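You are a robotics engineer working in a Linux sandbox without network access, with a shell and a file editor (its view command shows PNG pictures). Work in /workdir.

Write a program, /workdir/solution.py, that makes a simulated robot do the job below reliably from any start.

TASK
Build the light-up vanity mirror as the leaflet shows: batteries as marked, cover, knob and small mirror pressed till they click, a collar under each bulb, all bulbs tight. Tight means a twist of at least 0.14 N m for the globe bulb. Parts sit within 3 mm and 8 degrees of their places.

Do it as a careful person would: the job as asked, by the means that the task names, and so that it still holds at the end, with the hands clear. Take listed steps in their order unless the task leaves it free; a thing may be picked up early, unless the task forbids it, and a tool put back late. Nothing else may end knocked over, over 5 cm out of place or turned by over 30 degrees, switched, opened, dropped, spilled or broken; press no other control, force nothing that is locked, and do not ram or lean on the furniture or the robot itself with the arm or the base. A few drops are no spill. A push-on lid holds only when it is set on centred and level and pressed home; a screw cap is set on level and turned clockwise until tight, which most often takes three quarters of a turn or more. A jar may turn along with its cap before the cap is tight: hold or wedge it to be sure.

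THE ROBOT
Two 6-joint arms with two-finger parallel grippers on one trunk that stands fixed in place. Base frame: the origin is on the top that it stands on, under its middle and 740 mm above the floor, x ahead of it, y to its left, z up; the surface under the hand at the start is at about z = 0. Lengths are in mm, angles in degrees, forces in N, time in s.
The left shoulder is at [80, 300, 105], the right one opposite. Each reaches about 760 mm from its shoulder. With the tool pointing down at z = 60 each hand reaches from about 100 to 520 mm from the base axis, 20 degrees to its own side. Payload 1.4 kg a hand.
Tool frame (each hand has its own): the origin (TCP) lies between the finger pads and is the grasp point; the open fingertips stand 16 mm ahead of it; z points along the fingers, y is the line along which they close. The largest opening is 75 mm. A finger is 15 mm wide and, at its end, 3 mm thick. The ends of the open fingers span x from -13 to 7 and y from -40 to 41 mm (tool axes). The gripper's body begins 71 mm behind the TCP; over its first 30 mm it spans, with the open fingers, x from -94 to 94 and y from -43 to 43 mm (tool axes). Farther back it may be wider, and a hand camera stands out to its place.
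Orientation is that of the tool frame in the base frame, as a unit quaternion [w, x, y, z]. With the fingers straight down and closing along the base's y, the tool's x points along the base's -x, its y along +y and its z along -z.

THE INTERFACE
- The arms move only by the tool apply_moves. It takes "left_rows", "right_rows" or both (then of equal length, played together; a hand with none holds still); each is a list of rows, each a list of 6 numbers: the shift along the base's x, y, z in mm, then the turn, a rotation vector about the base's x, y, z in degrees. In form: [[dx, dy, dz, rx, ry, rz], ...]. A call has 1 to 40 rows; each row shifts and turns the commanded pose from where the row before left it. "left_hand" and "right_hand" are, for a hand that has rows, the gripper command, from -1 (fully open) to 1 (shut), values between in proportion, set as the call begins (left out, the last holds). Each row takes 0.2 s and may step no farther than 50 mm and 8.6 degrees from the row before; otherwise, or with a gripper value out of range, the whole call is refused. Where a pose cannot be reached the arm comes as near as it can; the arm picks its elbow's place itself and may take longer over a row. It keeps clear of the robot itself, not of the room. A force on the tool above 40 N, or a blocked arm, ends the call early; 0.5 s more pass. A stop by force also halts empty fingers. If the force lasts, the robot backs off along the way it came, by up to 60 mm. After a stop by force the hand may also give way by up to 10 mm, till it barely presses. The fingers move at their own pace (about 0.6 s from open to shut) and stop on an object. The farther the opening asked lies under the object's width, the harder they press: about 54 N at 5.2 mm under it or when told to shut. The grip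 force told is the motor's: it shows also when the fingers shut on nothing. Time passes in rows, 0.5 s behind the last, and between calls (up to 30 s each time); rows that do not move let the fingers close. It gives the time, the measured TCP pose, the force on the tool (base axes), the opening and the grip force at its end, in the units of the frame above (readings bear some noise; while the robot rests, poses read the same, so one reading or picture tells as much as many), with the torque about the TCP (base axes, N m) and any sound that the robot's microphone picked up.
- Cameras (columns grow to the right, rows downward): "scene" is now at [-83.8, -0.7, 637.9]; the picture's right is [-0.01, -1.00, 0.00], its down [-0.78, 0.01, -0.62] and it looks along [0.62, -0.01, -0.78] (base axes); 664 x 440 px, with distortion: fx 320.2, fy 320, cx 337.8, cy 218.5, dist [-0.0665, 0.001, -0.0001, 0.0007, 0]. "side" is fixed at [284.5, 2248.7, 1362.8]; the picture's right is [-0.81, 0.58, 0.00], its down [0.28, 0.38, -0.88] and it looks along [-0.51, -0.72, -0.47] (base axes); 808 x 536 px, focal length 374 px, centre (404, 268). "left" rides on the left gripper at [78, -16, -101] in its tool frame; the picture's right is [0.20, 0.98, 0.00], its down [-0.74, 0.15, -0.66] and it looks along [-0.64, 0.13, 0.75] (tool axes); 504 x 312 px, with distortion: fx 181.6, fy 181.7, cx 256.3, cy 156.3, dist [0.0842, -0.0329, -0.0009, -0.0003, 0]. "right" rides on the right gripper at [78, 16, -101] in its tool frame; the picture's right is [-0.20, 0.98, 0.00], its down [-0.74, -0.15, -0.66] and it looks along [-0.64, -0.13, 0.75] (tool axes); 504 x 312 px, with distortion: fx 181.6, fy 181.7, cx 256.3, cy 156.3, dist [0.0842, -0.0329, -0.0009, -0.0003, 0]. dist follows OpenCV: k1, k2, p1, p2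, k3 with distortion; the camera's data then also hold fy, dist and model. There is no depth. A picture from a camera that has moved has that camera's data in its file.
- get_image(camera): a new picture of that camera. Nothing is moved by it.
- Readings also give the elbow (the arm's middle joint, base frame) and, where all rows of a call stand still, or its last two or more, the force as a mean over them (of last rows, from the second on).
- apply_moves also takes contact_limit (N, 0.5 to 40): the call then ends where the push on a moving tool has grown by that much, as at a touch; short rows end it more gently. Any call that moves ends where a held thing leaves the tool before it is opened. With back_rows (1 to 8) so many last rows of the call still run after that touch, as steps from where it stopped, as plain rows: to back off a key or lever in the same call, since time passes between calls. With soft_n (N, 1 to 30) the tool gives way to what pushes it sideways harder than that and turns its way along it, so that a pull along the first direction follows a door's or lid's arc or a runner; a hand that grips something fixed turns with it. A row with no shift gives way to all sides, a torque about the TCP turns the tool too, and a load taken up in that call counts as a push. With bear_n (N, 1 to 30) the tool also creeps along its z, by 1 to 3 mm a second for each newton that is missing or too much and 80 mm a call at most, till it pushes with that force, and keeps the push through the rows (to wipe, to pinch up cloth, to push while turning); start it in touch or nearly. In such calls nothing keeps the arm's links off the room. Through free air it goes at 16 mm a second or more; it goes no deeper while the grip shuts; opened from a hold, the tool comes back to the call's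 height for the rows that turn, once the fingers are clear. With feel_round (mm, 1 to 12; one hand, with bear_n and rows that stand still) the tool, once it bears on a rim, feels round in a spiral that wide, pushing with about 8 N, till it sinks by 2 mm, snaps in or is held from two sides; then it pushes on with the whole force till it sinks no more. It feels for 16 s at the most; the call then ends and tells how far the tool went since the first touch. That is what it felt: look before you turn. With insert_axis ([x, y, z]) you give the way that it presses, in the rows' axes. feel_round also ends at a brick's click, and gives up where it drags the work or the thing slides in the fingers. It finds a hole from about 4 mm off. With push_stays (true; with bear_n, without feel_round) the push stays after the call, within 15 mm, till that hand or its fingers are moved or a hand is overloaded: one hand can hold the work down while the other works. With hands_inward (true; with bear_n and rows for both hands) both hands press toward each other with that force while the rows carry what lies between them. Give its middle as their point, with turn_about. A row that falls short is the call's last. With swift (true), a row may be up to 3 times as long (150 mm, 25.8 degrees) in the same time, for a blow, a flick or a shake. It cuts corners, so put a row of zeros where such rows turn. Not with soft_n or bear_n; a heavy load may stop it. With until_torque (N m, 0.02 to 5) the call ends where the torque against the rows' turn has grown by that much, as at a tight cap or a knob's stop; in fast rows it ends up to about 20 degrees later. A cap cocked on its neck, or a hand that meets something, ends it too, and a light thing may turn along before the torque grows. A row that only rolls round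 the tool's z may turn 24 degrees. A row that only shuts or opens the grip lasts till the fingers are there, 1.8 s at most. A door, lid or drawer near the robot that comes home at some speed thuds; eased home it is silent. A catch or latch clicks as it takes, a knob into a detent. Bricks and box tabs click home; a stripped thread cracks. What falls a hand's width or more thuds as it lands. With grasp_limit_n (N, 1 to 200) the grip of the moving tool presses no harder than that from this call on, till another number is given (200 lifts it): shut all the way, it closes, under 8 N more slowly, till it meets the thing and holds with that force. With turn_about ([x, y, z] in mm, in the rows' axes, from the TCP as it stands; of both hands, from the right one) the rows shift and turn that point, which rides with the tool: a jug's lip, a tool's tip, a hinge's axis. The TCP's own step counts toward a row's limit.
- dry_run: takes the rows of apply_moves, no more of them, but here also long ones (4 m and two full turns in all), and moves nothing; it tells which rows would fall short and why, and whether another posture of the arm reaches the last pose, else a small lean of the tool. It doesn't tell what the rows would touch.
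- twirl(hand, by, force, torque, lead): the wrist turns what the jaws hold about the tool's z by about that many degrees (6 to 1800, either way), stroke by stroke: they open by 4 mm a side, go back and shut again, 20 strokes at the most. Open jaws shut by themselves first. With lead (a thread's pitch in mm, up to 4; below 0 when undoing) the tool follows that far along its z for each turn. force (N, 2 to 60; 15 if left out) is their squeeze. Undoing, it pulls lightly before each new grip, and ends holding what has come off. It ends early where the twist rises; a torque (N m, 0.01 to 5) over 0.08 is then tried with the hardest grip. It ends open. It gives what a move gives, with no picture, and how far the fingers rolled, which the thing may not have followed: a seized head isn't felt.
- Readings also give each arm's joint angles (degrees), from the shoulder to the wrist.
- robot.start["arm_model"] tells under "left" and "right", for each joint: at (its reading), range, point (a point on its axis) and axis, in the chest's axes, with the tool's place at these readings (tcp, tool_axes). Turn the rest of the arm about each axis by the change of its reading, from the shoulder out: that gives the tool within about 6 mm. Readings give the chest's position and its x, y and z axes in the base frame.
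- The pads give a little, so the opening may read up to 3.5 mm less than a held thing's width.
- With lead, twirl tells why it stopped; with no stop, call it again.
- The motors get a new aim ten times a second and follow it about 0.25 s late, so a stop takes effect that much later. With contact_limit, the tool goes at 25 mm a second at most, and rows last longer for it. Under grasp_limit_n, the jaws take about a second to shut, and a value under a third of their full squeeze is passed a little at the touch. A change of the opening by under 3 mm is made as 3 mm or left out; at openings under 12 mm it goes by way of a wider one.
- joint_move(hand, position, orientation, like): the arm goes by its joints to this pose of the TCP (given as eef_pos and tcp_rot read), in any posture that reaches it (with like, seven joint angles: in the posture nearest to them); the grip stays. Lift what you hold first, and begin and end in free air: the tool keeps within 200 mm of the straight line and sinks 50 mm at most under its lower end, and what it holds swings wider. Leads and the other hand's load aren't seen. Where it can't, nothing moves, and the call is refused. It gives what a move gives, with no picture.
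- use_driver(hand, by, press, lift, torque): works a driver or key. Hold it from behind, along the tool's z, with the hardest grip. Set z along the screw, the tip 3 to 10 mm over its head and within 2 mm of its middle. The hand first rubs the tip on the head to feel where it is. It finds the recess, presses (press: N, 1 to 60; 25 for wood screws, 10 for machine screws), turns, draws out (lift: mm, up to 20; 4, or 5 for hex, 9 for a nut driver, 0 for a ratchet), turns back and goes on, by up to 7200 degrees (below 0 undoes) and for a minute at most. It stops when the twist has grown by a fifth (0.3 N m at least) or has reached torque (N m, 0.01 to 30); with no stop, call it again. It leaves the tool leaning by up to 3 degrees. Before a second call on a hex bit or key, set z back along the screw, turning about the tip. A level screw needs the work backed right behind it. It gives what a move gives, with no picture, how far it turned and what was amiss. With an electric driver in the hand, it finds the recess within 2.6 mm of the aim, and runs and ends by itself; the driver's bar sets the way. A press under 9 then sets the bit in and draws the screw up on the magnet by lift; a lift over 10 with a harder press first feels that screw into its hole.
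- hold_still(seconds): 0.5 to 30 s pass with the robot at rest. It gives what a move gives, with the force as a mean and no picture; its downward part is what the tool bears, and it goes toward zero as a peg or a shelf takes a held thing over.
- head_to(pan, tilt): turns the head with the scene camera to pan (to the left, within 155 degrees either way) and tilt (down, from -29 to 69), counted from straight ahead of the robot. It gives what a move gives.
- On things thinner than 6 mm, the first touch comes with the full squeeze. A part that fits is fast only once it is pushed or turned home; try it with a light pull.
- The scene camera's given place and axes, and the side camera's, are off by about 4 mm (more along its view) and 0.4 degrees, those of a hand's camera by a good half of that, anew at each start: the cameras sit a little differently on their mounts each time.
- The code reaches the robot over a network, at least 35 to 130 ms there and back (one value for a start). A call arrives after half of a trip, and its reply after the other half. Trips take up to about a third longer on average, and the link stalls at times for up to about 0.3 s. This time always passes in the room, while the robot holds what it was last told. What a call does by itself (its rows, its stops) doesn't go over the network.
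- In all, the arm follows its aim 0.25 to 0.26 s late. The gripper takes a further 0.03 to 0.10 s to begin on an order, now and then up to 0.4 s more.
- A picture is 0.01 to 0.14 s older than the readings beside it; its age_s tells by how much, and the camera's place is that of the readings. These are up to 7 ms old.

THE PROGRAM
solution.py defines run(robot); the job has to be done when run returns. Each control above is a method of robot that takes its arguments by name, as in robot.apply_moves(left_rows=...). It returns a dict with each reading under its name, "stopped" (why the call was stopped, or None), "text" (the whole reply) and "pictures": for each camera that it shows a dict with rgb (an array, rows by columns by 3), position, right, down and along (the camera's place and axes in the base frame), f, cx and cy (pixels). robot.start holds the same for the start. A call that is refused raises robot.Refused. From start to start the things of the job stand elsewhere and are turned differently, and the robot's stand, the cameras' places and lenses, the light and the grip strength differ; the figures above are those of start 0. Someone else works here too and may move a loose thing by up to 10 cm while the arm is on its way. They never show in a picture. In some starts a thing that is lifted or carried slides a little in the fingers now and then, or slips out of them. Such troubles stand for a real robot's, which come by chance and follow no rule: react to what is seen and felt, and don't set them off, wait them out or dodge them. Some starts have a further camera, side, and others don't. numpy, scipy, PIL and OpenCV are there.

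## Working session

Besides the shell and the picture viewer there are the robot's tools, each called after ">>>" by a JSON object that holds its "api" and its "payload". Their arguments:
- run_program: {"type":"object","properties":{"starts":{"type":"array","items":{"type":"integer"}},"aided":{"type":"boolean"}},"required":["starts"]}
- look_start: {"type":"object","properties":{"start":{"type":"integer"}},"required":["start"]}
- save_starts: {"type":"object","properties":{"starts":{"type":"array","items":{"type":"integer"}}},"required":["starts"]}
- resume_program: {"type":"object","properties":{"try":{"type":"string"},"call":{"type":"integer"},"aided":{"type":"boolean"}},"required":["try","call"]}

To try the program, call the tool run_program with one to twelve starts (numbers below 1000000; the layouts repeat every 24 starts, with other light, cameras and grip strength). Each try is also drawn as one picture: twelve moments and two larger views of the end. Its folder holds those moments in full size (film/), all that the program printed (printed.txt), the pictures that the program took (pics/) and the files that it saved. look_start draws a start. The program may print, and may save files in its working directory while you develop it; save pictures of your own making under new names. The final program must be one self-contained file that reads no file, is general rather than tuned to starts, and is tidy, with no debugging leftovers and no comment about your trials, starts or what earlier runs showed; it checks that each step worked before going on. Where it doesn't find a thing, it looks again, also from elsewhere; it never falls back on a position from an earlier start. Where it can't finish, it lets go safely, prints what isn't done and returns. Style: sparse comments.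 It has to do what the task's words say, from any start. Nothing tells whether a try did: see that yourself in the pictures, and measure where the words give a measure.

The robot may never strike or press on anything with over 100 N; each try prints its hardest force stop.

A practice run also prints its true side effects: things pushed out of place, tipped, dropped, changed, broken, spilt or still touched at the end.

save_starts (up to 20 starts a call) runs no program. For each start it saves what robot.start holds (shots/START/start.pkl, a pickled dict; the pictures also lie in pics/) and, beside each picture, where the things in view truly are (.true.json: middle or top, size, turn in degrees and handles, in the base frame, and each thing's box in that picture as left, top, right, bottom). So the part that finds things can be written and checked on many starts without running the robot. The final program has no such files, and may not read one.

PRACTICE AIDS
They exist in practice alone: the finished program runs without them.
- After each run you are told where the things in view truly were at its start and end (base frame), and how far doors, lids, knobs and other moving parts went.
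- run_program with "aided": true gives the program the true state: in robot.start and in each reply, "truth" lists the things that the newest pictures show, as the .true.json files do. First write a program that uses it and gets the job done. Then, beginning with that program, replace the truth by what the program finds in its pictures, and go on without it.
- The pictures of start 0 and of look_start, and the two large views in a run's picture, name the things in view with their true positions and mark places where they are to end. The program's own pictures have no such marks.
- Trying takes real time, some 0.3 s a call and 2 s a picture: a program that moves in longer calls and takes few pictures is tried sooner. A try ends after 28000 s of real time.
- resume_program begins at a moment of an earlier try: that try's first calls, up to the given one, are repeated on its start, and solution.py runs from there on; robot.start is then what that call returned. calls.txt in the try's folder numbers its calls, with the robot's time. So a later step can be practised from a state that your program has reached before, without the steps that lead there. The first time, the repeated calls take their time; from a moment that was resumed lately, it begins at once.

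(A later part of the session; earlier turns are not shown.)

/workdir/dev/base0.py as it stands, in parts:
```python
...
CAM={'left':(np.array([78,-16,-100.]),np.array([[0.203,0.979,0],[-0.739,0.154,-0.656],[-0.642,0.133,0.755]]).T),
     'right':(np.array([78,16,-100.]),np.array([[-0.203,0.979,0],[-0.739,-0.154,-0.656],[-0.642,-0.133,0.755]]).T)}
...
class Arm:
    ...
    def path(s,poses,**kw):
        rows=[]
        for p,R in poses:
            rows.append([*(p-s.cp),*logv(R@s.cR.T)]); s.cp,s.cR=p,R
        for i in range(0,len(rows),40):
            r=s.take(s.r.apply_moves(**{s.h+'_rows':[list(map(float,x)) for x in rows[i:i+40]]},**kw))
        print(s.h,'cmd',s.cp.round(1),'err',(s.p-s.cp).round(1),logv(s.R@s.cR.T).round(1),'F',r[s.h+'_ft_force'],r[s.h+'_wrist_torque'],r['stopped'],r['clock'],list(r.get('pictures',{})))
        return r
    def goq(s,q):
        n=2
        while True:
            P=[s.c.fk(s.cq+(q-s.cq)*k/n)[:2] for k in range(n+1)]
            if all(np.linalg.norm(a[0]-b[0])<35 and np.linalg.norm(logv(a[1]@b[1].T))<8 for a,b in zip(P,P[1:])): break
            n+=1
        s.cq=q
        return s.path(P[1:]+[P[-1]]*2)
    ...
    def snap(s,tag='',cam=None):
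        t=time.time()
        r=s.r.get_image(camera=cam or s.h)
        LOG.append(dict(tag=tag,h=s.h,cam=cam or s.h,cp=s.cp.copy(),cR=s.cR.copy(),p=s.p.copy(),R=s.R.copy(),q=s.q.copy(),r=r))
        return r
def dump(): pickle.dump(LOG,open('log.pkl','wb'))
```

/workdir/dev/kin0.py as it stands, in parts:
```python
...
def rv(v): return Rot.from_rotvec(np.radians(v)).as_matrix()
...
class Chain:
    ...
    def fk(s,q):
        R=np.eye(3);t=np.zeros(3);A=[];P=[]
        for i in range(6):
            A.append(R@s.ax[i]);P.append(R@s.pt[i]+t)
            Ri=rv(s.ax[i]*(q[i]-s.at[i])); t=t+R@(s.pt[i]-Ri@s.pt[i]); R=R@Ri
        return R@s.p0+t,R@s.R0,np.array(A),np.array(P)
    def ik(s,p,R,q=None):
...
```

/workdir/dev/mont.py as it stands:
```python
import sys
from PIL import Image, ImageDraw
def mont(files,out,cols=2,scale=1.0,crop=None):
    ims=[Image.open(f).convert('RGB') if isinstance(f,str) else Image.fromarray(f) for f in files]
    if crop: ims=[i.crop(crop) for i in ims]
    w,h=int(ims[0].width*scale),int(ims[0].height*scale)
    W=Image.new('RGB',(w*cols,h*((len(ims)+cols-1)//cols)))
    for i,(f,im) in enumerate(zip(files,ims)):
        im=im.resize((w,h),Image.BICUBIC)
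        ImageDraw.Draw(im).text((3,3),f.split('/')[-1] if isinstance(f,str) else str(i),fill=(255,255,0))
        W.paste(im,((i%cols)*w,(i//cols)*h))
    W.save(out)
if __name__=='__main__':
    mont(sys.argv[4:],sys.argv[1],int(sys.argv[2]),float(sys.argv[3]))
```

```bash
cd /workdir; P=$(ls -d runs/* | tail -1); ls $P/pics/*.png | xargs -n1 basename | tr '\n' ' '; python3 dev/mont.py v/a.png 3 0.95 $(ls $P/pics/0*_scene.png | tail -n +2)
```

```text
000_left.png 000_right.png 000_scene.png 000_side.png 008_scene.png 009_left.png 011_scene.png 012_left.png 016_scene.png 018_scene.png 022_scene.png 024_scene.png 029_scene.png 031_scene.png 033_left.png 035_left.png 038_left.png 040_left.png 
```

View /workdir/v/a.png

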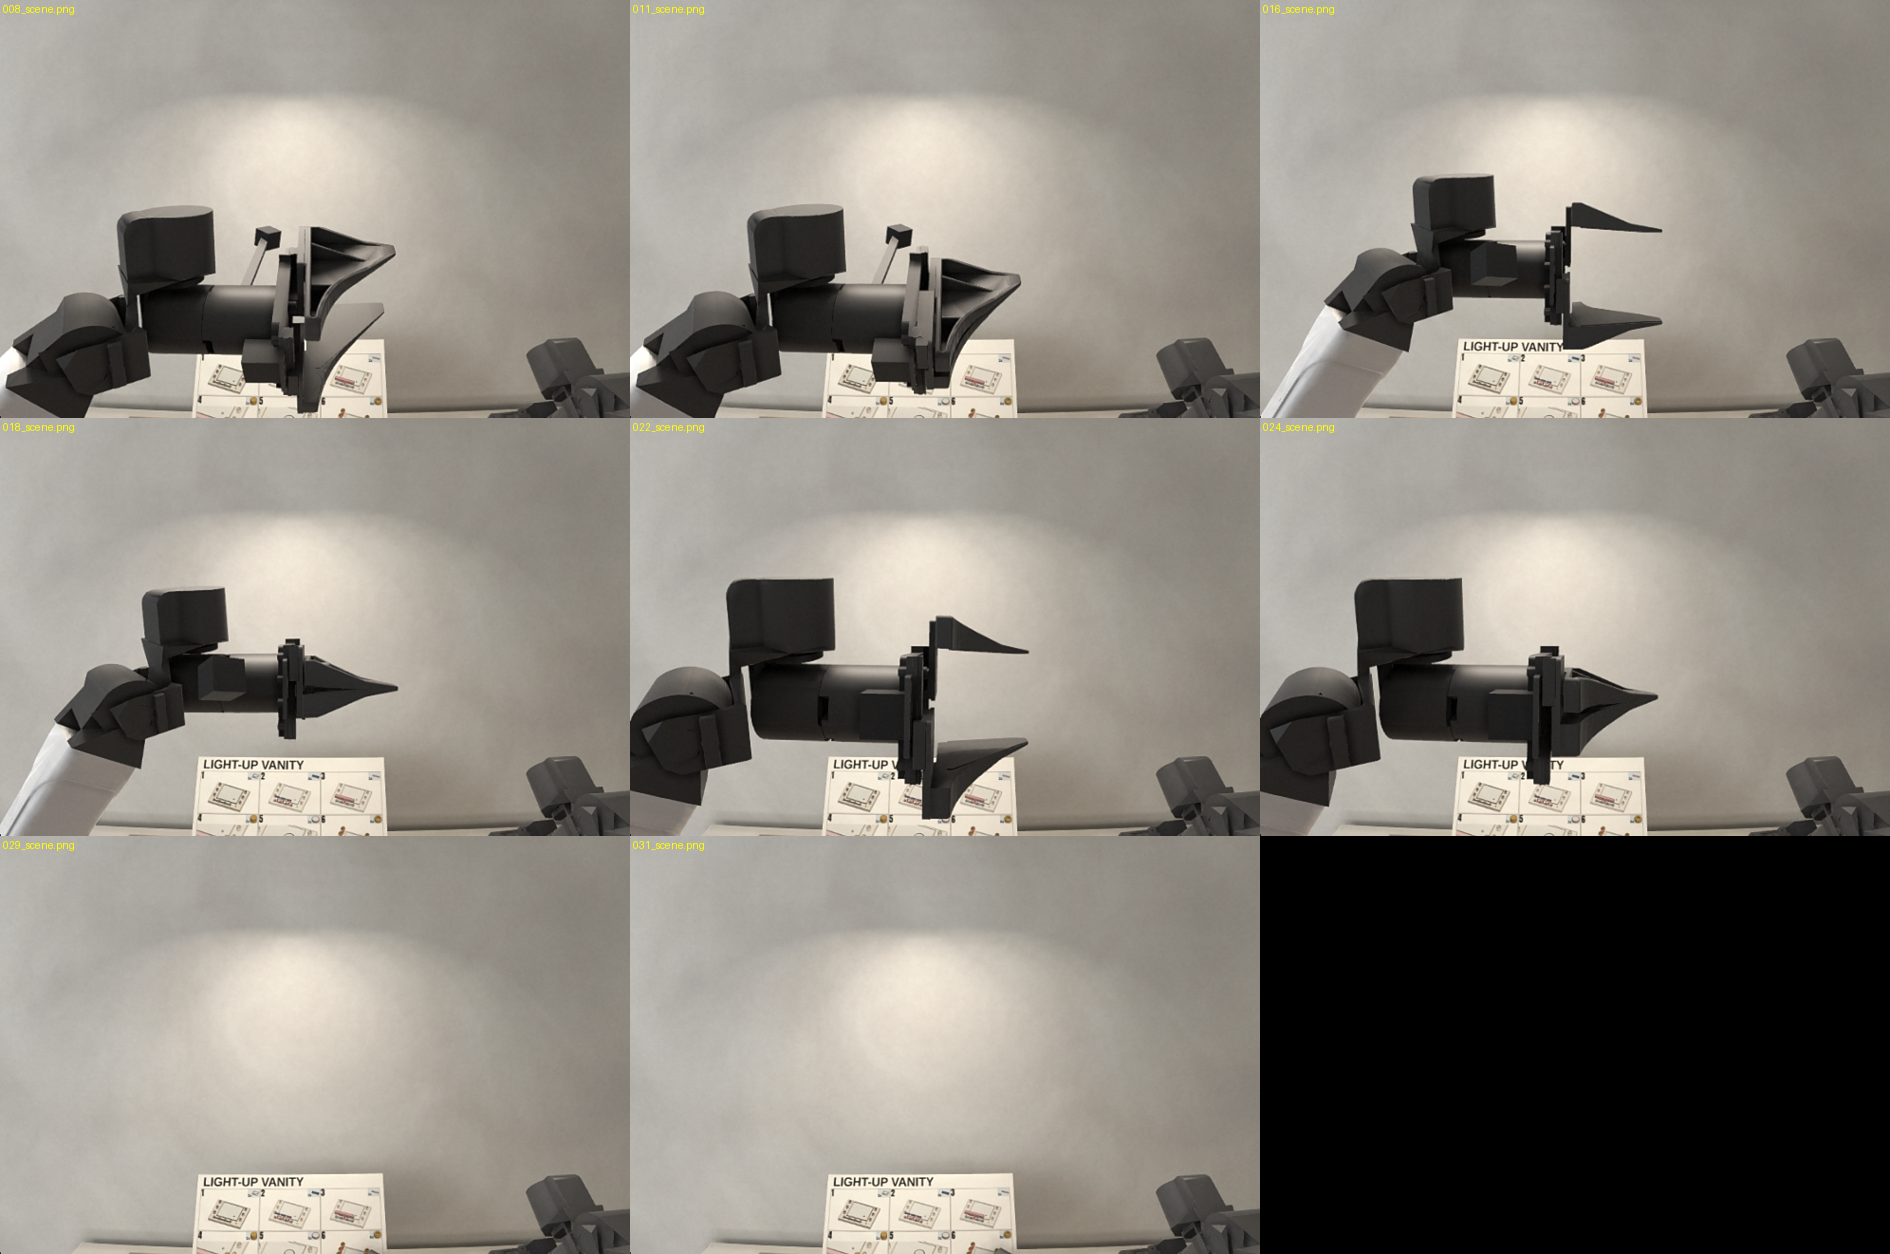

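```bash
cd /workdir; python3 -c "
import pickle,json,glob,numpy as np
L=pickle.load(open('runs/004_start0/log.pkl','rb'))
for e in L[:2]:
  for t in e['r']['truth']:
    if t['name'] not in('bulb collar','globe bulb','battery'): print(t)
for s in range(24):
    T={}
    for f in glob.glob(f'shots/{s}/pics/*.true.json'):
        for t in json.load(open(f))['things']: T[t['name']]=t
    for k in ('pink pyjama shorts','craft board','leaflet','wash case'):
        if k in T: print(s,{a:b for a,b in T[k].items() if a!='box'})
"; cat runs/004_start0/calls.txt | tail -3; ls -la --time-style=full-iso runs/004_start0/pics | awk '{print $7,$9}' | grep png | head -30
```

```text
{'name': 'battery cover', 'centre': [393.0, 493.0, 18.0], 'size': [197.0, 30.0, 20.0], 'yaw': 3.0, 'tilt': 0, 'foot_top_z': [8.0, 28.0]}
{'name': 'battery cover', 'centre': [393.0, 493.0, 18.0], 'size': [197.0, 30.0, 20.0], 'yaw': 3.0, 'tilt': 0, 'foot_top_z': [8.0, 28.0]}
2 {'name': 'pink pyjama shorts', 'centre': [376.0, -834.0, 34.0], 'corners': [[227.0, -796.0, 2.0], [252.0, -915.0, 3.0], [481.0, -889.0, 1.0], [450.0, -741.0, 34.0]], 'top_z': 115.0, 'own_corners': [[386.0, -788.0, 1.0], [257.0, -797.0, 1.0], [258.0, -901.0, 5.0], [406.0, -927.0, 2.0]], 'lies_open': 0.18, 'neck': [300.0, -854.0, 1.0]}
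3 {'name': 'pink pyjama shorts', 'centre': [376.0, -534.0, 34.0], 'corners': [[227.0, -496.0, 2.0], [252.0, -615.0, 3.0], [481.0, -589.0, 1.0], [450.0, -441.0, 34.0]], 'top_z': 115.0, 'own_corners': [[386.0, -488.0, 1.0], [257.0, -497.0, 1.0], [258.0, -601.0, 5.0], [406.0, -627.0, 2.0]], 'lies_open': 0.18, 'neck': [300.0, -554.0, 1.0]}
3 {'name': 'craft board', 'centre': [450.0, 70.0, 15.0], 'size': [880.0, 500.0, 29.0], 'yaw': -90.0, 'tilt': 0, 'foot_top_z': [0.0, 29.0]}
3 {'name': 'leaflet', 'centre': [594.0, 70.0, 141.0], 'size': [420.0, 193.0, 265.0], 'yaw': -90.0, 'tilt': 0, 'foot_top_z': [8.0, 273.0]}
13 {'name': 'pink pyjama shorts', 'centre': [376.0, -834.0, 34.0], 'corners': [[227.0, -796.0, 2.0], [252.0, -915.0, 3.0], [481.0, -889.0, 1.0], [450.0, -741.0, 34.0]], 'top_z': 115.0, 'own_corners': [[386.0, -788.0, 1.0], [257.0, -797.0, 1.0], [258.0, -901.0, 5.0], [406.0, -927.0, 2.0]], 'lies_open': 0.18, 'neck': [300.0, -854.0, 1.0]}
18 {'name': 'pink pyjama shorts', 'centre': [326.0, -84.0, 34.0], 'corners': [[177.0, -46.0, 2.0], [202.0, -165.0, 3.0], [431.0, -139.0, 1.0], [400.0, 9.0, 34.0]], 'top_z': 115.0, 'own_corners': [[336.0, -38.0, 1.0], [207.0, -47.0, 1.0], [208.0, -151.0, 5.0], [356.0, -177.0, 2.0]], 'lies_open': 0.18, 'neck': [250.0, -104.0, 1.0]}
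18 {'name': 'craft board', 'centre': [400.0, 520.0, 15.0], 'size': [880.0, 500.0, 29.0], 'yaw': -90.0, 'tilt': 0, 'foot_top_z': [0.0, 29.0]}
18 {'name': 'leaflet', 'centre': [544.0, 520.0, 141.0], 'size': [420.0, 193.0, 265.0], 'yaw': -90.0, 'tilt': 0, 'foot_top_z': [8.0, 273.0]}
23 {'name': 'pink pyjama shorts', 'centre': [326.0, -84.0, 34.0], 'corners': [[177.0, -46.0, 2.0], [202.0, -165.0, 3.0], [431.0, -139.0, 1.0], [400.0, 9.0, 34.0]], 'top_z': 115.0, 'own_corners': [[336.0, -38.0, 1.0], [207.0, -47.0, 1.0], [208.0, -151.0, 5.0], [356.0, -177.0, 2.0]], 'lies_open': 0.18, 'neck': [250.0, -104.0, 1.0]}
23 {'name': 'craft board', 'centre': [400.0, 520.0, 15.0], 'size': [880.0, 500.0, 29.0], 'yaw': -90.0, 'tilt': 0, 'foot_top_z': [0.0, 29.0]}
23 {'name': 'leaflet', 'centre': [544.0, 520.0, 141.0], 'size': [420.0, 193.0, 265.0], 'yaw': -90.0, 'tilt': 0, 'foot_top_z': [8.0, 273.0]}
23 {'name': 'wash case', 'centre': [245.0, -40.0, -94.0], 'size': [220.0, 150.0, 70.0], 'yaw': -90.0, 'tilt': 0, 'foot_top_z': [-129.0, -59.0]}
35 53.8 s apply_moves
36 53.9 s get_image
37 54.0 s get_image
00:00:00.000000000 000_left.png
00:00:00.000000000 000_right.png
00:00:00.000000000 000_scene.png
00:00:00.000000000 000_side.png
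00:00:00.000000000 005_left.png
00:00:00.000000000 007_left.png
00:00:00.000000000 010_left.png
00:00:00.000000000 012_left.png
00:00:00.000000000 014_left.png
00:00:00.000000000 017_left.png
00:00:00.000000000 019_left.png
00:00:00.000000000 022_left.png
00:00:00.000000000 024_left.png
00:00:00.000000000 027_left.png
00:00:00.000000000 029_left.png
00:00:00.000000000 032_right.png
00:00:00.000000000 034_right.png
00:00:00.000000000 037_right.png
00:00:00.000000000 039_right.png
00:00:00.000000000 042_right.png
00:00:00.000000000 044_right.png
00:00:00.000000000 045_scene.png
```

```bash
cd /workdir; cat > dev/geo0.py <<'E'
import cv2
FR={0:(345,70),3:(345,70),7:(345,70),10:(345,70),16:(345,70),19:(345,70),20:(345,70),21:(345,70),1:(295,220),8:(295,220),2:(345,-230),13:(345,-230),4:(295,120),12:(295,120),5:(345,20),6:(345,170),9:(345,170),11:(345,170),15:(345,170),22:(345,170),14:(345,120),17:(295,320),18:(295,520),23:(295,520)}
HAND=np.array([[x,y,z] for x,y,z in [(0,40,16),(0,-40,16),(-94,45,-71),(-94,-45,-71),(-94,70,-60),(-94,-70,-60),(5,70,-60),(5,-70,-60),(94,25,-90),(94,-25,-90),(94,25,-115),(94,-25,-115),(-94,45,-110),(-94,-45,-110)]],float)
def clearance(c,q,F):
    p,R,A,P=c.fk(q)
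    pts=np.vstack([HAND@R.T+p]); rad=np.zeros(len(pts))
    ex=np.array([P[3],P[4],(P[2]+P[3])/2,p+R@[-44,0,-130]]); pts=np.vstack([pts,ex]); rad=np.r_[rad,45,55,40,35]
    d=pts[:,2]-rad-85
    n=np.array([-265,0,193.]);n/=np.linalg.norm(n)
    dl=np.maximum(np.maximum((pts-[F[0]+152,0,8])@n,abs(pts[:,1]-F[1])-210),pts[:,2]-273)-rad
    post=np.hypot(pts[:,0]+pts[:,2]*.1,pts[:,1])-50-rad
    return min(d.min(),dl.min(),post.min(),(F[0]+380-pts[:,0]-rad).min())
def project(X,pos,Rc,f=181.6,cx=256.3,cy=156.3,k=(0.0842,-0.0329,-0.0009,-0.0003)):
    Y=(X-pos)@Rc; x=Y[:,0]/Y[:,2];y=Y[:,1]/Y[:,2];r=x*x+y*y;g=1+k[0]*r+k[1]*r*r
    return np.c_[f*(x*g+2*k[2]*x*y+k[3]*(r+2*x*x))+cx,f*(y*g+k[2]*(r+2*y*y)+2*k[3]*x*y)+cy],Y[:,2]*(r<2.6)
E
cat > dev/e3.py <<'E'
def run(robot):
    t0=time.time()
    L=Arm(robot,'left');R=Arm(robot,'right')
    tr=robot.start['truth']
    b=[t['centre'] for t in tr if t['name']=='battery cover'][0]
    lay={(393,493):0,(345,535):4,(368,436):5,(335,463):21}[(int(b[0]),int(b[1]))]
    F=FR[lay]
    home=np.array([0,-20,100,70,90,0.])
    for a in (L,R): a.goq(home)
    rng=np.random.default_rng(lay)
    S=np.array([[F[0]+x,F[1]+y,50] for x in (-45,32,108) for y in (-145,145)]+[[F[0]-100,F[1]+y,30] for y in (-50,20,90)],float)
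    if lay==21:
        robot.head_to(pan=0,tilt=10)
        a=np.array([np.cos(np.radians(10)),0,-np.sin(np.radians(10))]); z=np.array([0,-1.,0]); up=np.cross(z,a); up*=np.sign(up[2])
        Rm=np.array([up,np.cross(z,up),z]).T@rv([0,0,180])
        q,e=L.c.ik(np.array([-70,0,670.])+a*300+z*30,Rm,np.array([50,10,20,60,50,0.]))
        if e<40:
            L.goq(q); L.path([(L.cp,L.cR)]*5,left_hand=1); L.snap('side',cam='scene'); L.snap('g1')
            for g in (.5,0,-.5,-1): L.path([(L.cp,L.cR)]*4,left_hand=g); L.snap('g%.1f'%g)
            L.goq(home)
    for a in (L,R):
        cp,cR=CAM[a.h]; Q=[]
        while len(Q)<14:
            q=np.array([rng.uniform(-15,65),rng.uniform(-30,60),rng.uniform(40,150),rng.uniform(30,86),rng.uniform(55,125),rng.uniform(-110,110)])
            p,Rt,_,_=a.c.fk(q)
            if Rt[2,2]>-.75 or p[2]>260 or clearance(a.c,q,F)<25: continue
            if (p[1] if a is L else -p[1])<-120: continue
            uv,z=project(S,p+Rt@cp,Rt@cR)
            vis=(z>0)&(uv[:,0]>15)&(uv[:,0]<490)&(uv[:,1]>15)&((uv[:,1]<125)|((abs(uv[:,0]-256)<40)&(uv[:,1]<220))|((abs(uv[:,0]-256)>150)&(uv[:,1]<280)))
            if vis.sum()>=6: Q.append(q)
        while Q:
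            i=int(np.argmin([abs((q-a.cq)*[1,1,1,1,1,.5]).max() for q in Q])); q=Q.pop(i)
            if min(clearance(a.c,a.cq+(q-a.cq)*t,F) for t in np.linspace(0,1,12))<10:
                a.goq(home)
                if min(clearance(a.c,a.cq+(q-a.cq)*t,F) for t in np.linspace(0,1,12))<10: continue
            a.goq(q); a.snap('cal')
        a.goq(home)
    print('T',time.time()-t0)
    dump()
E
cat dev/kin0.py dev/base0.py dev/geo0.py dev/e3.py > solution.py
```

```text
(no output)
```

>>> {"api": "run_program", "payload": {"starts": [0,4,5,21], "aided": true}}

```text
start 0: the program ran to its end; ended at 74 s after 60 calls; force stops 0; side effects: none; picture: runs/006_start0/film.png
truly, at the start (base frame, mm): bulb collar middle [201.0, 398.0, 17.0], turned 180.0 degrees; bulb collar middle [307.0, 410.0, 17.0], turned -89.0 degrees; bulb collar middle [408.0, 375.0, 17.0], turned -135.0 degrees; bulb collar middle [250.0, -248.0, 17.0], turned -90.0 degrees; bulb collar middle [345.0, -224.0, 17.0], turned -96.0 degrees; bulb collar middle [420.0, -248.0, 17.0], turned -90.0 degrees; globe bulb middle [172.0, 198.0, 16.0], turned -32.0 degrees; globe bulb middle [478.0, 317.0, 25.0], turned -104.0 degrees; globe bulb middle [420.0, 310.0, 44.0], turned -90.0 degrees; globe bulb middle [450.0, -377.0, 21.0], turned -100.0 degrees; globe bulb middle [502.0, -255.0, 25.0], turned -39.0 degrees; globe bulb middle [420.0, -170.0, 44.0], turned -90.0 degrees; battery middle [232.0, -385.0, 12.0], turned -77.0 degrees; battery middle [281.0, -323.0, 15.0], turned -90.0 degrees; battery middle [322.0, -402.0, 7.0], turned 29.0 degrees; battery cover middle [393.0, 493.0, 18.0], turned 3.0 degrees
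truly, at the end (base frame, mm): bulb collar middle [201.0, 398.0, 17.0], turned 180.0 degrees; bulb collar middle [307.0, 410.0, 17.0], turned -89.0 degrees; bulb collar middle [408.0, 375.0, 17.0], turned -135.0 degrees; bulb collar middle [250.0, -248.0, 17.0], turned -90.0 degrees; bulb collar middle [345.0, -224.0, 17.0], turned -96.0 degrees; bulb collar middle [420.0, -248.0, 17.0], turned -90.0 degrees; globe bulb middle [172.0, 198.0, 16.0], turned -32.0 degrees; globe bulb middle [478.0, 317.0, 25.0], turned -104.0 degrees; globe bulb middle [420.0, 310.0, 44.0], turned -90.0 degrees; globe bulb middle [450.0, -377.0, 21.0], turned -100.0 degrees; globe bulb middle [502.0, -255.0, 25.0], turned -39.0 degrees; globe bulb middle [420.0, -170.0, 44.0], turned -90.0 degrees; battery middle [232.0, -385.0, 12.0], turned -77.0 degrees; battery middle [281.0, -323.0, 15.0], turned -90.0 degrees; battery middle [322.0, -402.0, 7.0], turned 29.0 degrees; battery cover middle [393.0, 493.0, 18.0], turned 3.0 degrees
.3] F [-2.3, 1.5, -1.8] [0.03, 0.04, -0.01] None 25.5 []
left cmd [260.8 -17.8 161.2] err [ 0.1 -0.6  2. ] [-1.   0.   0.3] F [-0.8, 3.3, -1.2] [-0.05, 0.0, 0.02] None 27.5 []
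left cmd [207.4  20.8 145.7] err [ 0.3 -0.5 -0.6] [ 0.5  0.4 -0.2] F [1.6, -1.4, 1.9] [0.05, -0.01, -0.05] None 30.0 []
left cmd [254.4 151.9 206.8] err [ 2.1 -0.8 -5.7] [0.4 0.5 0.4] F [-0.3, -1.1, -1.1] [0.02, -0.02, 0.05] None 32.1 []
left cmd [394.9  13.6 162.8] err [2.5 1.5 2.8] [ 0.  -0.7  0.1] F [-3.8, 1.5, -1.7] [-0.02, -0.04, 0.0] None 34.5 []
left cmd [302.6 300.  224.7] err [1.  0.3 1. ] [-0.6  0.3 -0.3] F [1.8, -0.6, 2.3] [-0.05, 0.06, 0.05] None 37.6 []
right cmd [ 243.2 -216.7  126.4] err [-0.5 -1.   0.3] [-0.2  0.3 -0.6] F [0.7, 0.1, 1.5] [-0.09, 0.04, -0.04] None 39.8 []
right cmd [309.5 -98.6 190.8] err [-3.5 -2.2 -4.2] [-0.4  1.1 -0.7] F [-0.6, -1.2, -1.2] [-0.01, 0.08, -0.02] None 42.2 []
right cmd [ 412.1 -127.3  174.2] err [-1.3  2.4  0.3] [ 0.7 -0.   0.2] F [-2.9, -1.5, -1.7] [0.05, 0.02, -0.06] None 44.1 []
right cmd [ 299.6 -173.4  225.5] err [ 3.1  2.6 -1.6] [ 0.  -0.7 -0. ] F [2.0, -0.1, 1.0] [0.03, -0.07, 0.03] None 46.1 []
right cmd [ 282.  -119.6  187.1] err [ 1.8 -2.6 -0.4] [-0.4 -0.5  0. ] F [-1.7, -1.0, -2.7] [-0.01, -0.07, 0.04] None 48.1 []
right cmd [245.3 -53.2 164.4] err [-1.5  2.4  0.8] [0.5 0.3 0.3] F [-0.5, -2.6, -2.1] [0.07, -0.01, 0.05] None 49.8 []
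right cmd [225.3  39.4 254.3] err [ 0.1 -1.3 -4.1] [-1.4  0.   0.3] F [1.2, 1.2, 1.3] [-0.08, -0.01, 0.04] None 53.3 []
right cmd [ 209.2 -164.7  164.5] err [1.8 0.5 0. ] [-0.5 -0.5 -0.2] F [2.1, 1.2, 1.0] [-0.01, -0.03, -0.07] None 56.2 []
right cmd [ 361.1 -277.2  179. ] err [-4.6 -0.9 -0.3] [-0.1  0.7  0. ] F [-0.8, 0.7, -1.1] [0.02, 0.07, -0.02] None 58.9 []
right cmd [ 487.7 -207.   156.1] err [-5.9 -4.6  1.8] [-0.2  1.2 -0.5] F [-2.8, -0.7, -0.3] [-0.04, 0.06, -0.07] None 61.1 []
right cmd [ 481.5 -173.8  185.4] err [-0.6 -1.5 -4.7] [ 0.2  0.8 -0.5] F [1.5, 0.7, -0.6] [0.03, 0.02, 0.02] None 62.8 []
right cmd [421.2 -61.7 230. ] err [-0.9  0.7 -6. ] [ 0.1  1.4 -0.2] F [1.7, 0.7, 0.2] [-0.03, 0.07, -0.01] None 65.3 []
right cmd [ 262.5 -207.1  226.2] err [5.3 4.5 2.2] [ 0.9 -0.5  0.7] F [1.2, 0.8, 0.6] [0.07, 0.01, 0.07] None 67.8 []
right cmd [ 351.2 -272.1  214.8] err [-1.4 -0.5  1.5] [-0.5 -0.  -0.5] F [-2.1, 0.7, -2.8] [-0.04, 0.0, -0.05] None 70.0 []
right cmd [ 302.6 -300.1  224.7] err [-0.3 -0.4  1. ] [0.3 0.5 0.2] F [0.9, -0.8, 0.7] [0.01, 0.04, 0.03] None 73.9 []
T 59.84179949760437

start 4: the program ran to its end; ended at 78 s after 60 calls; force stops 0; side effects: none; picture: runs/006_start4/film.png
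truly, at the start (base frame, mm): bulb collar middle [236.0, 442.0, 17.0], turned 52.0 degrees; bulb collar middle [438.0, 431.0, 17.0], turned -116.0 degrees; bulb collar middle [367.0, 425.0, 17.0], turned 153.0 degrees; bulb collar middle [209.0, -206.0, 17.0], turned 11.0 degrees; bulb collar middle [285.0, -198.0, 17.0], turned -90.0 degrees; bulb collar middle [465.0, -199.0, 17.0], turned 74.0 degrees; globe bulb middle [103.0, 483.0, 17.0], turned 138.0 degrees; globe bulb middle [285.0, 360.0, 44.0], turned -90.0 degrees; globe bulb middle [370.0, 360.0, 44.0], turned -90.0 degrees; globe bulb middle [140.0, -142.0, 20.0], turned -143.0 degrees; globe bulb middle [313.0, -76.0, 32.0], turned 10.0 degrees; globe bulb middle [470.0, -300.0, 25.0], turned -88.0 degrees; battery middle [315.0, -150.0, 15.0], turned 171.0 degrees; battery middle [217.0, -361.0, 7.0], turned 70.0 degrees; battery middle [313.0, -260.0, 15.0], turned 48.0 degrees; battery cover middle [345.0, 535.0, 18.0], turned -13.0 degrees
truly, at the end (base frame, mm): bulb collar middle [236.0, 442.0, 17.0], turned 52.0 degrees; bulb collar middle [438.0, 431.0, 17.0], turned -116.0 degrees; bulb collar middle [367.0, 425.0, 17.0], turned 153.0 degrees; bulb collar middle [209.0, -206.0, 17.0], turned 11.0 degrees; bulb collar middle [285.0, -198.0, 17.0], turned -90.0 degrees; bulb collar middle [465.0, -199.0, 17.0], turned 74.0 degrees; globe bulb middle [103.0, 483.0, 17.0], turned 138.0 degrees; globe bulb middle [285.0, 360.0, 44.0], turned -90.0 degrees; globe bulb middle [370.0, 360.0, 44.0], turned -90.0 degrees; globe bulb middle [140.0, -142.0, 20.0], turned -143.0 degrees; globe bulb middle [313.0, -76.0, 32.0], turned 10.0 degrees; globe bulb middle [470.0, -300.0, 25.0], turned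 -88.0 degrees; battery middle [315.0, -150.0, 15.0], turned 171.0 degrees; battery middle [217.0, -361.0, 7.0], turned 70.0 degrees; battery middle [313.0, -260.0, 15.0], turned 48.0 degrees; battery cover middle [345.0, 535.0, 18.0], turned -13.0 degrees
 F [2.1, -2.8, 2.4] [-0.08, -0.02, 0.03] None 26.7 []
left cmd [183.1 104.8 154.3] err [-1.4  1.5  1.1] [-0.   0.5 -0.4] F [0.5, -2.0, 1.6] [-0.01, 0.05, -0.04] None 28.8 []
left cmd [214.1 170.1 139.5] err [-0.8 -1.7  1.4] [-0.1  0.6  0.1] F [1.0, -1.4, 1.9] [0.0, 0.03, 0.02] None 31.2 []
left cmd [257.9  17.6 180.8] err [-0.5  4.3 -2.3] [ 0.9 -0.2  0.2] F [-0.5, 1.0, -0.3] [0.04, 0.04, -0.04] None 33.2 []
left cmd [162.4 212.9 132.8] err [ 2.6 -2.3  0.4] [-0.  -0.8  0.7] F [0.8, -3.0, 1.5] [-0.04, -0.06, 0.02] None 37.9 []
left cmd [302.6 300.  224.7] err [-3.7  3.9 -1.5] [ 0.9  0.8 -0.2] F [-0.3, -0.9, -0.9] [0.04, 0.06, -0.03] None 41.5 []
right cmd [ 321.3 -157.3  234.7] err [ 0.  -2.7 -0. ] [-0.4  0.4 -0.8] F [-0.1, -1.5, -1.6] [-0.02, 0.06, -0.05] None 44.4 []
right cmd [ 310.6 -158.9  204.8] err [ 0.3 -0.8 -1.3] [-0.1  0.6  0.5] F [2.2, 0.7, 0.9] [-0.05, 0.02, 0.06] None 45.9 []
right cmd [ 189.2 -128.4  197. ] err [5.2 2.2 1.4] [-0.2 -1.   0.1] F [1.6, -0.2, 1.1] [-0.02, -0.04, 0.01] None 48.3 []
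right cmd [ 180.2 -122.1  197.7] err [-1.3  1.  -2.8] [ 0.7  0.3 -0.6] F [0.9, -1.8, -2.4] [0.07, -0.03, -0.01] None 51.2 []
right cmd [ 261.8 -102.9  165.5] err [-2.9 -1.5 -0.6] [-0.2 -0.2 -0.4] F [-1.8, -1.1, -1.2] [-0.02, 0.01, -0.04] None 53.4 []
right cmd [291.   63.8 198.7] err [-0.3 -8.5 -2.6] [-0.5  0.6 -0.7] F [-1.8, -3.1, -2.9] [-0.02, 0.03, 0.0] None 55.5 []
right cmd [433.8 -73.  239.3] err [-0.4 -1.4  0.1] [-0.  -0.5 -0.5] F [-3.8, -0.2, -2.8] [-0.01, -0.01, -0.05] None 57.7 []
right cmd [ 321.5 -202.4  246. ] err [1.1 0.8 0.1] [0.1 0.4 0.4] F [3.8, 1.1, 2.3] [-0.01, 0.04, -0.01] None 60.4 []
right cmd [200.8 -23.9 236.5] err [-1.9 -5.7 -3.5] [-0.3  0.5  0.3] F [-1.2, -2.1, -1.9] [-0.02, 0.05, 0.02] None 62.8 []
right cmd [277.9 108.  197.1] err [-6.5 -2.8 -2. ] [-0.7 -0.3  0.4] F [-3.1, -2.5, -1.8] [-0.07, 0.02, 0.01] None 65.6 []
right cmd [217.   85.4 186.3] err [-0.5  0.5 -2.8] [-0.5  0.3  0.3] F [1.2, 2.6, 1.5] [-0.04, 0.07, 0.04] None 67.5 []
right cmd [155.6  38.6 200. ] err [-1.9  2.1 -1. ] [-0.9 -0.3  0.3] F [1.0, 2.3, 2.0] [-0.1, -0.02, 0.01] None 69.1 []
right cmd [304.3 -12.2 141.4] err [-0.6  0.8  0.4] [ 0.8  0.2 -0.5] F [-0.8, -4.3, -1.0] [0.08, -0.03, -0.01] None 73.2 []
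right cmd [320.6 -60.8 230.7] err [-0.4  6.2 -7.9] [-0.2  0.8 -0.3] F [0.9, 1.0, 1.2] [-0.03, 0.04, -0.03] None 75.0 []
right cmd [ 302.6 -300.   224.6] err [ 5.4 -0.6  1.1] [-0.6 -0.9  0.2] F [1.6, 1.2, 2.2] [-0.05, 0.0, 0.03] None 78.4 []
T 65.46603488922119

start 5: the program ran to its end; ended at 80 s after 60 calls; force stops 0; side effects: none; picture: runs/006_start5/film.png
truly, at the start (base frame, mm): bulb collar middle [335.0, 338.0, 17.0], turned -90.0 degrees; bulb collar middle [420.0, 338.0, 17.0], turned -90.0 degrees; bulb collar middle [230.0, -264.0, 17.0], turned 2.0 degrees; bulb collar middle [315.0, -282.0, 17.0], turned -108.0 degrees; bulb collar middle [420.0, -298.0, 17.0], turned -90.0 degrees; globe bulb middle [250.0, 260.0, 44.0], turned -90.0 degrees; globe bulb middle [508.0, 319.0, 25.0], turned 57.0 degrees; globe bulb middle [417.0, 216.0, 32.0], turned -150.0 degrees; globe bulb middle [342.0, -175.0, 25.0], turned 177.0 degrees; globe bulb middle [488.0, -252.0, 25.0], turned 149.0 degrees; globe bulb middle [546.0, -388.0, 25.0], turned -91.0 degrees; battery middle [385.0, -471.0, 7.0], turned -174.0 degrees; battery middle [281.0, -373.0, 15.0], turned -90.0 degrees; battery middle [327.0, -373.0, 15.0], turned -90.0 degrees; battery cover middle [368.0, 436.0, 18.0], turned -154.0 degrees; magnifying mirror middle [403.0, -393.0, 15.0], turned 10.0 degrees
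truly, at the end (base frame, mm): bulb collar middle [181.0, 406.0, 13.0], turned -92.0 degrees; bulb collar middle [335.0, 338.0, 17.0], turned -90.0 degrees; bulb collar middle [420.0, 338.0, 17.0], turned -90.0 degrees; bulb collar middle [230.0, -264.0, 17.0], turned 2.0 degrees; bulb collar middle [315.0, -282.0, 17.0], turned -108.0 degrees; bulb collar middle [420.0, -298.0, 17.0], turned -90.0 degrees; globe bulb middle [250.0, 260.0, 44.0], turned -90.0 degrees; globe bulb middle [508.0, 319.0, 25.0], turned 57.0 degrees; globe bulb middle [417.0, 216.0, 32.0], turned -150.0 degrees; globe bulb middle [342.0, -175.0, 25.0], turned 177.0 degrees; globe bulb middle [488.0, -252.0, 25.0], turned 149.0 degrees; globe bulb middle [546.0, -388.0, 25.0], turned -91.0 degrees; battery middle [385.0, -471.0, 7.0], turned -174.0 degrees; battery middle [281.0, -373.0, 15.0], turned -90.0 degrees; battery middle [327.0, -373.0, 15.0], turned -90.0 degrees; battery cover middle [368.0, 436.0, 18.0], turned -154.0 degrees
0.1 -0.5  0.2] F [-2.9, 3.9, -3.3] [0.0, -0.04, 0.06] None 27.2 []
left cmd [422.1 380.8 241.6] err [ 4.5  2.1 -3. ] [0.5 0.3 0.3] F [3.5, 1.2, 1.1] [0.06, 0.01, 0.05] None 31.6 []
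left cmd [461.7 195.8 244.5] err [-4.1  4.1  1.5] [0.3 0.2 0.6] F [-2.9, 0.6, -1.9] [0.02, 0.02, 0.03] None 34.3 []
left cmd [417.6 126.2 174.1] err [0.1 4.7 5.5] [ 0.5 -0.9 -0.1] F [0.4, 0.6, 1.3] [0.04, 0.0, 0.03] None 36.1 []
left cmd [452.2 114.5 251.9] err [-0.3  1.1 -6.3] [0.2 1.2 0.3] F [-0.2, 0.1, -1.3] [-0.04, 0.01, 0.0] None 38.5 []
left cmd [302.5 300.1 224.6] err [4.  1.7 1.2] [ 0.7 -0.3 -0.5] F [1.4, -0.6, 1.9] [0.02, -0.05, -0.02] None 42.8 []
right cmd [ 224.6 -207.1  200. ] err [ 4.2 -0.3  1.1] [-0.1 -0.7 -0.4] F [0.9, 1.0, 2.0] [-0.03, -0.01, -0.02] None 45.6 []
right cmd [ 296.5 -199.3  191.6] err [-4.6 -1.9 -2.2] [-0.7  0.7 -0.3] F [-1.8, 1.4, -1.8] [-0.04, 0.06, -0.06] None 47.3 []
right cmd [ 194.8 -160.8  160.9] err [4.9 0.  2.8] [ 0.3 -1.3 -0.7] F [0.2, -0.5, 0.8] [-0.01, -0.03, -0.02] None 49.1 []
right cmd [291.2 -88.2 135. ] err [-3.7 -4.8 -0.5] [ 0.2  0.9 -0.5] F [-1.6, -2.9, -0.5] [-0.01, 0.07, 0.02] None 51.1 []
right cmd [ 291.8 -134.2  190.1] err [-0.7  1.4 -2. ] [-0.3  0.6  0.8] F [1.1, 0.7, 1.6] [0.0, 0.05, 0.04] None 53.0 []
right cmd [230.5 -69.9 167.5] err [ 2.5 -2.3 -0.5] [-0.4  0.2 -0.8] F [1.8, 0.5, 1.4] [-0.06, 0.03, -0.07] None 55.0 []
right cmd [221.6 -93.  156. ] err [ 0.4 -0.9 -2.6] [-0.4 -0.6  0.4] F [-1.1, 0.6, -1.2] [0.04, -0.06, -0.01] None 57.1 []
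right cmd [ 262.1 -148.2  155.3] err [-1.4  1.1 -0.7] [ 0.2 -0.1  1. ] F [-0.6, -0.6, -1.5] [0.02, -0.06, 0.04] None 59.3 []
right cmd [ 267.8 -112.8  186. ] err [-1.3 -0.7 -1.6] [-0.3 -0.9  0.6] F [-2.3, 0.3, -0.5] [-0.01, -0.08, 0.05] None 62.4 []
right cmd [ 221.1 -109.2  213.2] err [ 0.9  1.2 -4.6] [ 0.   1.3 -0.6] F [-0.3, 0.2, -1.9] [0.08, 0.01, -0.04] None 64.4 []
right cmd [255.2 -79.1 203.3] err [ 0.1  0.2 -0.1] [ 0.9 -0.1  0. ] F [-0.8, -2.7, -1.3] [0.06, 0.01, 0.07] None 65.8 []
right cmd [178.5 -11.5 199.3] err [-0.5 -1.3 -1.3] [-0.3  0.8  0.1] F [0.8, 1.5, 1.7] [-0.03, 0.06, 0.03] None 67.9 []
right cmd [ 289.9 -244.2  213.9] err [ 1.   1.4 -4. ] [-0.   0.4 -0.3] F [0.8, -0.3, -0.9] [0.06, 0.0, -0.04] None 72.5 []
right cmd [284.4 -39.  150.4] err [ 2.4 -2.9 -1.2] [-0.4  0.3 -1.1] F [0.7, 0.7, 1.3] [-0.03, 0.04, -0.06] None 75.0 []
right cmd [ 302.6 -300.   224.6] err [ 1.5 -0.8 -3.9] [-0.5  0.3  0.6] F [0.8, 0.2, -2.1] [-0.04, -0.04, 0.04] None 79.8 []
T 63.296427488327026

start 21: the program ran to its end; ended at 74 s after 61 calls; force stops 0; side effects: none; picture: runs/006_start21/film.png
truly, at the start (base frame, mm): bulb collar middle [263.0, 353.0, 17.0], turned -77.0 degrees; bulb collar middle [487.0, 350.0, 17.0], turned 6.0 degrees; bulb collar middle [383.0, 404.0, 17.0], turned -50.0 degrees; bulb collar middle [249.0, -427.0, 9.0], turned -92.0 degrees; bulb collar middle [335.0, -248.0, 17.0], turned -90.0 degrees; bulb collar middle [422.0, -218.0, 17.0], turned 62.0 degrees; globe bulb middle [172.0, 354.0, 16.0], turned 81.0 degrees; globe bulb middle [408.0, 516.0, 21.0], turned 81.0 degrees; globe bulb middle [375.0, 267.0, 25.0], turned -168.0 degrees; globe bulb middle [250.0, -170.0, 44.0], turned -90.0 degrees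; globe bulb middle [335.0, -170.0, 44.0], turned -90.0 degrees; globe bulb middle [472.0, -342.0, 25.0], turned -103.0 degrees; battery middle [225.0, -255.0, 15.0], turned 9.0 degrees; battery middle [229.0, -403.0, 7.0], turned -156.0 degrees; battery middle [327.0, -323.0, 15.0], turned -90.0 degrees; battery cover middle [335.0, 463.0, 18.0], turned 0.0 degrees
truly, at the end (base frame, mm): bulb collar middle [263.0, 353.0, 17.0], turned -77.0 degrees; bulb collar middle [487.0, 350.0, 17.0], turned 6.0 degrees; bulb collar middle [383.0, 404.0, 17.0], turned -50.0 degrees; bulb collar middle [249.0, -427.0, 9.0], turned -92.0 degrees; bulb collar middle [335.0, -248.0, 17.0], turned -90.0 degrees; bulb collar middle [422.0, -218.0, 17.0], turned 62.0 degrees; globe bulb middle [172.0, 354.0, 16.0], turned 81.0 degrees; globe bulb middle [408.0, 516.0, 21.0], turned 81.0 degrees; globe bulb middle [375.0, 267.0, 25.0], turned -168.0 degrees; globe bulb middle [250.0, -170.0, 44.0], turned -90.0 degrees; globe bulb middle [335.0, -170.0, 44.0], turned -90.0 degrees; globe bulb middle [472.0, -342.0, 25.0], turned -103.0 degrees; battery middle [327.0, -323.0, 15.0], turned -90.0 degrees; battery cover middle [335.0, 463.0, 18.0], turned 0.0 degrees; dimmer knob middle [378.0, -354.0, 16.0], turned -12.0 degrees; magnifying mirror middle [504.0, -236.0, 15.0], turned 129.0 degrees
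0. ] [0.6 0.5 0.4] F [1.1, -1.4, 2.8] [0.06, 0.05, 0.02] None 25.9 []
left cmd [256.3 263.  212. ] err [ 0.9 -1.4 -3. ] [-0.3  0.3  0.4] F [-0.7, 0.7, -2.6] [-0.02, -0.04, 0.03] None 27.9 []
left cmd [300.3 247.  128.8] err [-4.5  1.8 -0.1] [ 0.5  0.4 -0.1] F [-1.1, -0.8, -0.4] [0.09, 0.06, 0.07] None 29.8 []
left cmd [421.7 208.6 251. ] err [-1.5 -1.5  1.7] [-0.7 -0.1 -0.2] F [-2.2, 2.4, -2.8] [0.0, 0.0, 0.0] None 32.5 []
left cmd [137.1  97.  204.5] err [ 3.7 -3.8  0.7] [-0.1 -0.8 -0.2] F [1.6, -0.4, 1.1] [-0.02, -0.05, -0.01] None 37.2 []
left cmd [302.6 300.  224.7] err [-3.6 -2.2 -1.5] [-0.1  0.9 -0.1] F [-1.5, -0.2, -1.4] [0.0, 0.04, 0.01] None 40.3 []
right cmd [ 312.2 -271.   148.4] err [-2.6 -1.2  0.9] [-0.5 -0.4 -0.3] F [-2.9, 0.3, -1.9] [-0.03, 0.0, -0.05] None 42.6 []
right cmd [ 299.  -139.7  167.3] err [-0.2 -1.9  1.5] [-0.2  0.3  0.3] F [1.8, -0.9, 1.8] [-0.02, 0.02, 0.05] None 44.7 []
right cmd [220.6 -91.4 211.6] err [-0.  -2.9 -5.6] [-0.7  0.1  0. ] F [0.4, 0.5, -0.3] [0.0, -0.03, 0.06] None 46.4 []
right cmd [ 219.9 -123.4  192.4] err [-2.2  1.6  0.3] [ 0.6 -0.1  0.6] F [-0.9, -1.4, -1.9] [0.06, 0.01, 0.01] None 48.5 []
right cmd [355.2 -74.3 185.6] err [-3.3 -1.3 -3.8] [-0.4  0.1 -0.2] F [-2.4, -0.7, -1.7] [-0.03, 0.04, -0.03] None 51.2 []
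right cmd [222.8 -53.1 188.8] err [-1.1  4.9 -2.8] [0.7 0.4 0. ] F [0.0, 1.1, 0.8] [0.05, 0.01, 0.01] None 53.2 []
right cmd [ 236.9 -125.7  226.7] err [-0.1  2.   1.9] [ 0.1 -0.5 -0.3] F [1.7, 1.8, 2.4] [0.01, -0.03, -0.04] None 54.9 []
right cmd [ 291.4 -163.3  215.5] err [-2.1  2.2 -0.3] [0.4 0.7 0.2] F [0.0, 1.1, 2.1] [0.0, 0.07, -0.04] None 57.0 []
right cmd [367.3 -47.5 165.5] err [-0.4 -0.3 -0.4] [-0.1  0.5  0.4] F [-0.4, -1.3, -0.6] [-0.05, 0.02, 0.02] None 59.1 []
right cmd [333.5  -2.7 171.2] err [ 2.6 -0.9  1.1] [-0.  -0.4 -0.8] F [-1.9, -2.2, -1.5] [0.01, -0.03, -0.05] None 61.4 []
right cmd [348.5 -74.  143.4] err [-2.   2.1  1.4] [0.6 0.3 0.7] F [-0.8, -0.8, -1.5] [0.0, 0.05, 0.01] None 64.3 []
right cmd [447.7 -44.1 167.4] err [ 0.7 -0.1  4.7] [ 0.2 -0.7 -0.5] F [-3.5, -2.6, -3.2] [0.01, -0.07, -0.05] None 66.2 []
right cmd [159.1 -97.4 195.3] err [4.9 2.5 0.2] [-0.  -0.6  0.2] F [1.1, 1.0, 1.4] [0.06, -0.03, 0.06] None 69.5 []
right cmd [ 256.8 -176.8  257.9] err [-2.3  2.6 -5.9] [-0.4  1.5  0.4] F [-0.1, 0.8, -2.3] [0.0, 0.07, 0.0] None 71.6 []
right cmd [ 302.6 -300.   224.7] err [ 1.7 -1.2  3.4] [-0.5 -0.3 -0. ] F [1.1, 0.7, 1.6] [-0.04, 0.03, 0.01] None 73.9 []
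T 57.59458780288696
```

```bash
cd /workdir; ls runs; grep '^T' runs/*/printed.txt
```

```text
003_start0
004_start0
005_start21
006_start0
006_start21
006_start4
006_start5
runs/003_start0/printed.txt:Traceback (most recent call last):
runs/006_start0/printed.txt:T 59.84179949760437
runs/006_start21/printed.txt:T 57.59458780288696
runs/006_start4/printed.txt:T 65.46603488922119
runs/006_start5/printed.txt:T 63.296427488327026
```

```bash
cd /workdir; cat dev/kin0.py dev/base0.py dev/geo0.py > dev/lib0.py; cat > dev/ov.py <<'E'
import sys;sys.path.insert(0,'dev')
from lib0 import *
from mont import mont
ims=[]
for s in (0,4):
    L=pickle.load(open(f'runs/006_start{s}/log.pkl','rb')); F=FR[s]
    for e in L[::9][:3]:
        P=e['r']['pictures'][e['h']]; Rc=np.array([P['right'],P['down'],P['along']]).T
        X=np.array([[F[0]+x,F[1]+y,50] for x in (-45,32,108) for y in (-145,145)]+[[F[0]+x,F[1]+y,28] for x in (-131,131) for y in (-170,170)],float)
        uv,z=project(X,P['position'],Rc); im=P['rgb'].copy()
        for u in uv[z>0]: cv2.circle(im,tuple(u.round().astype(int).tolist()),2,(0,255,0),-1)
        ims.append(im)
mont(ims,'v/a.png',3,1.25)
E
python3 dev/ov.py
```

```text
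(no output)
```

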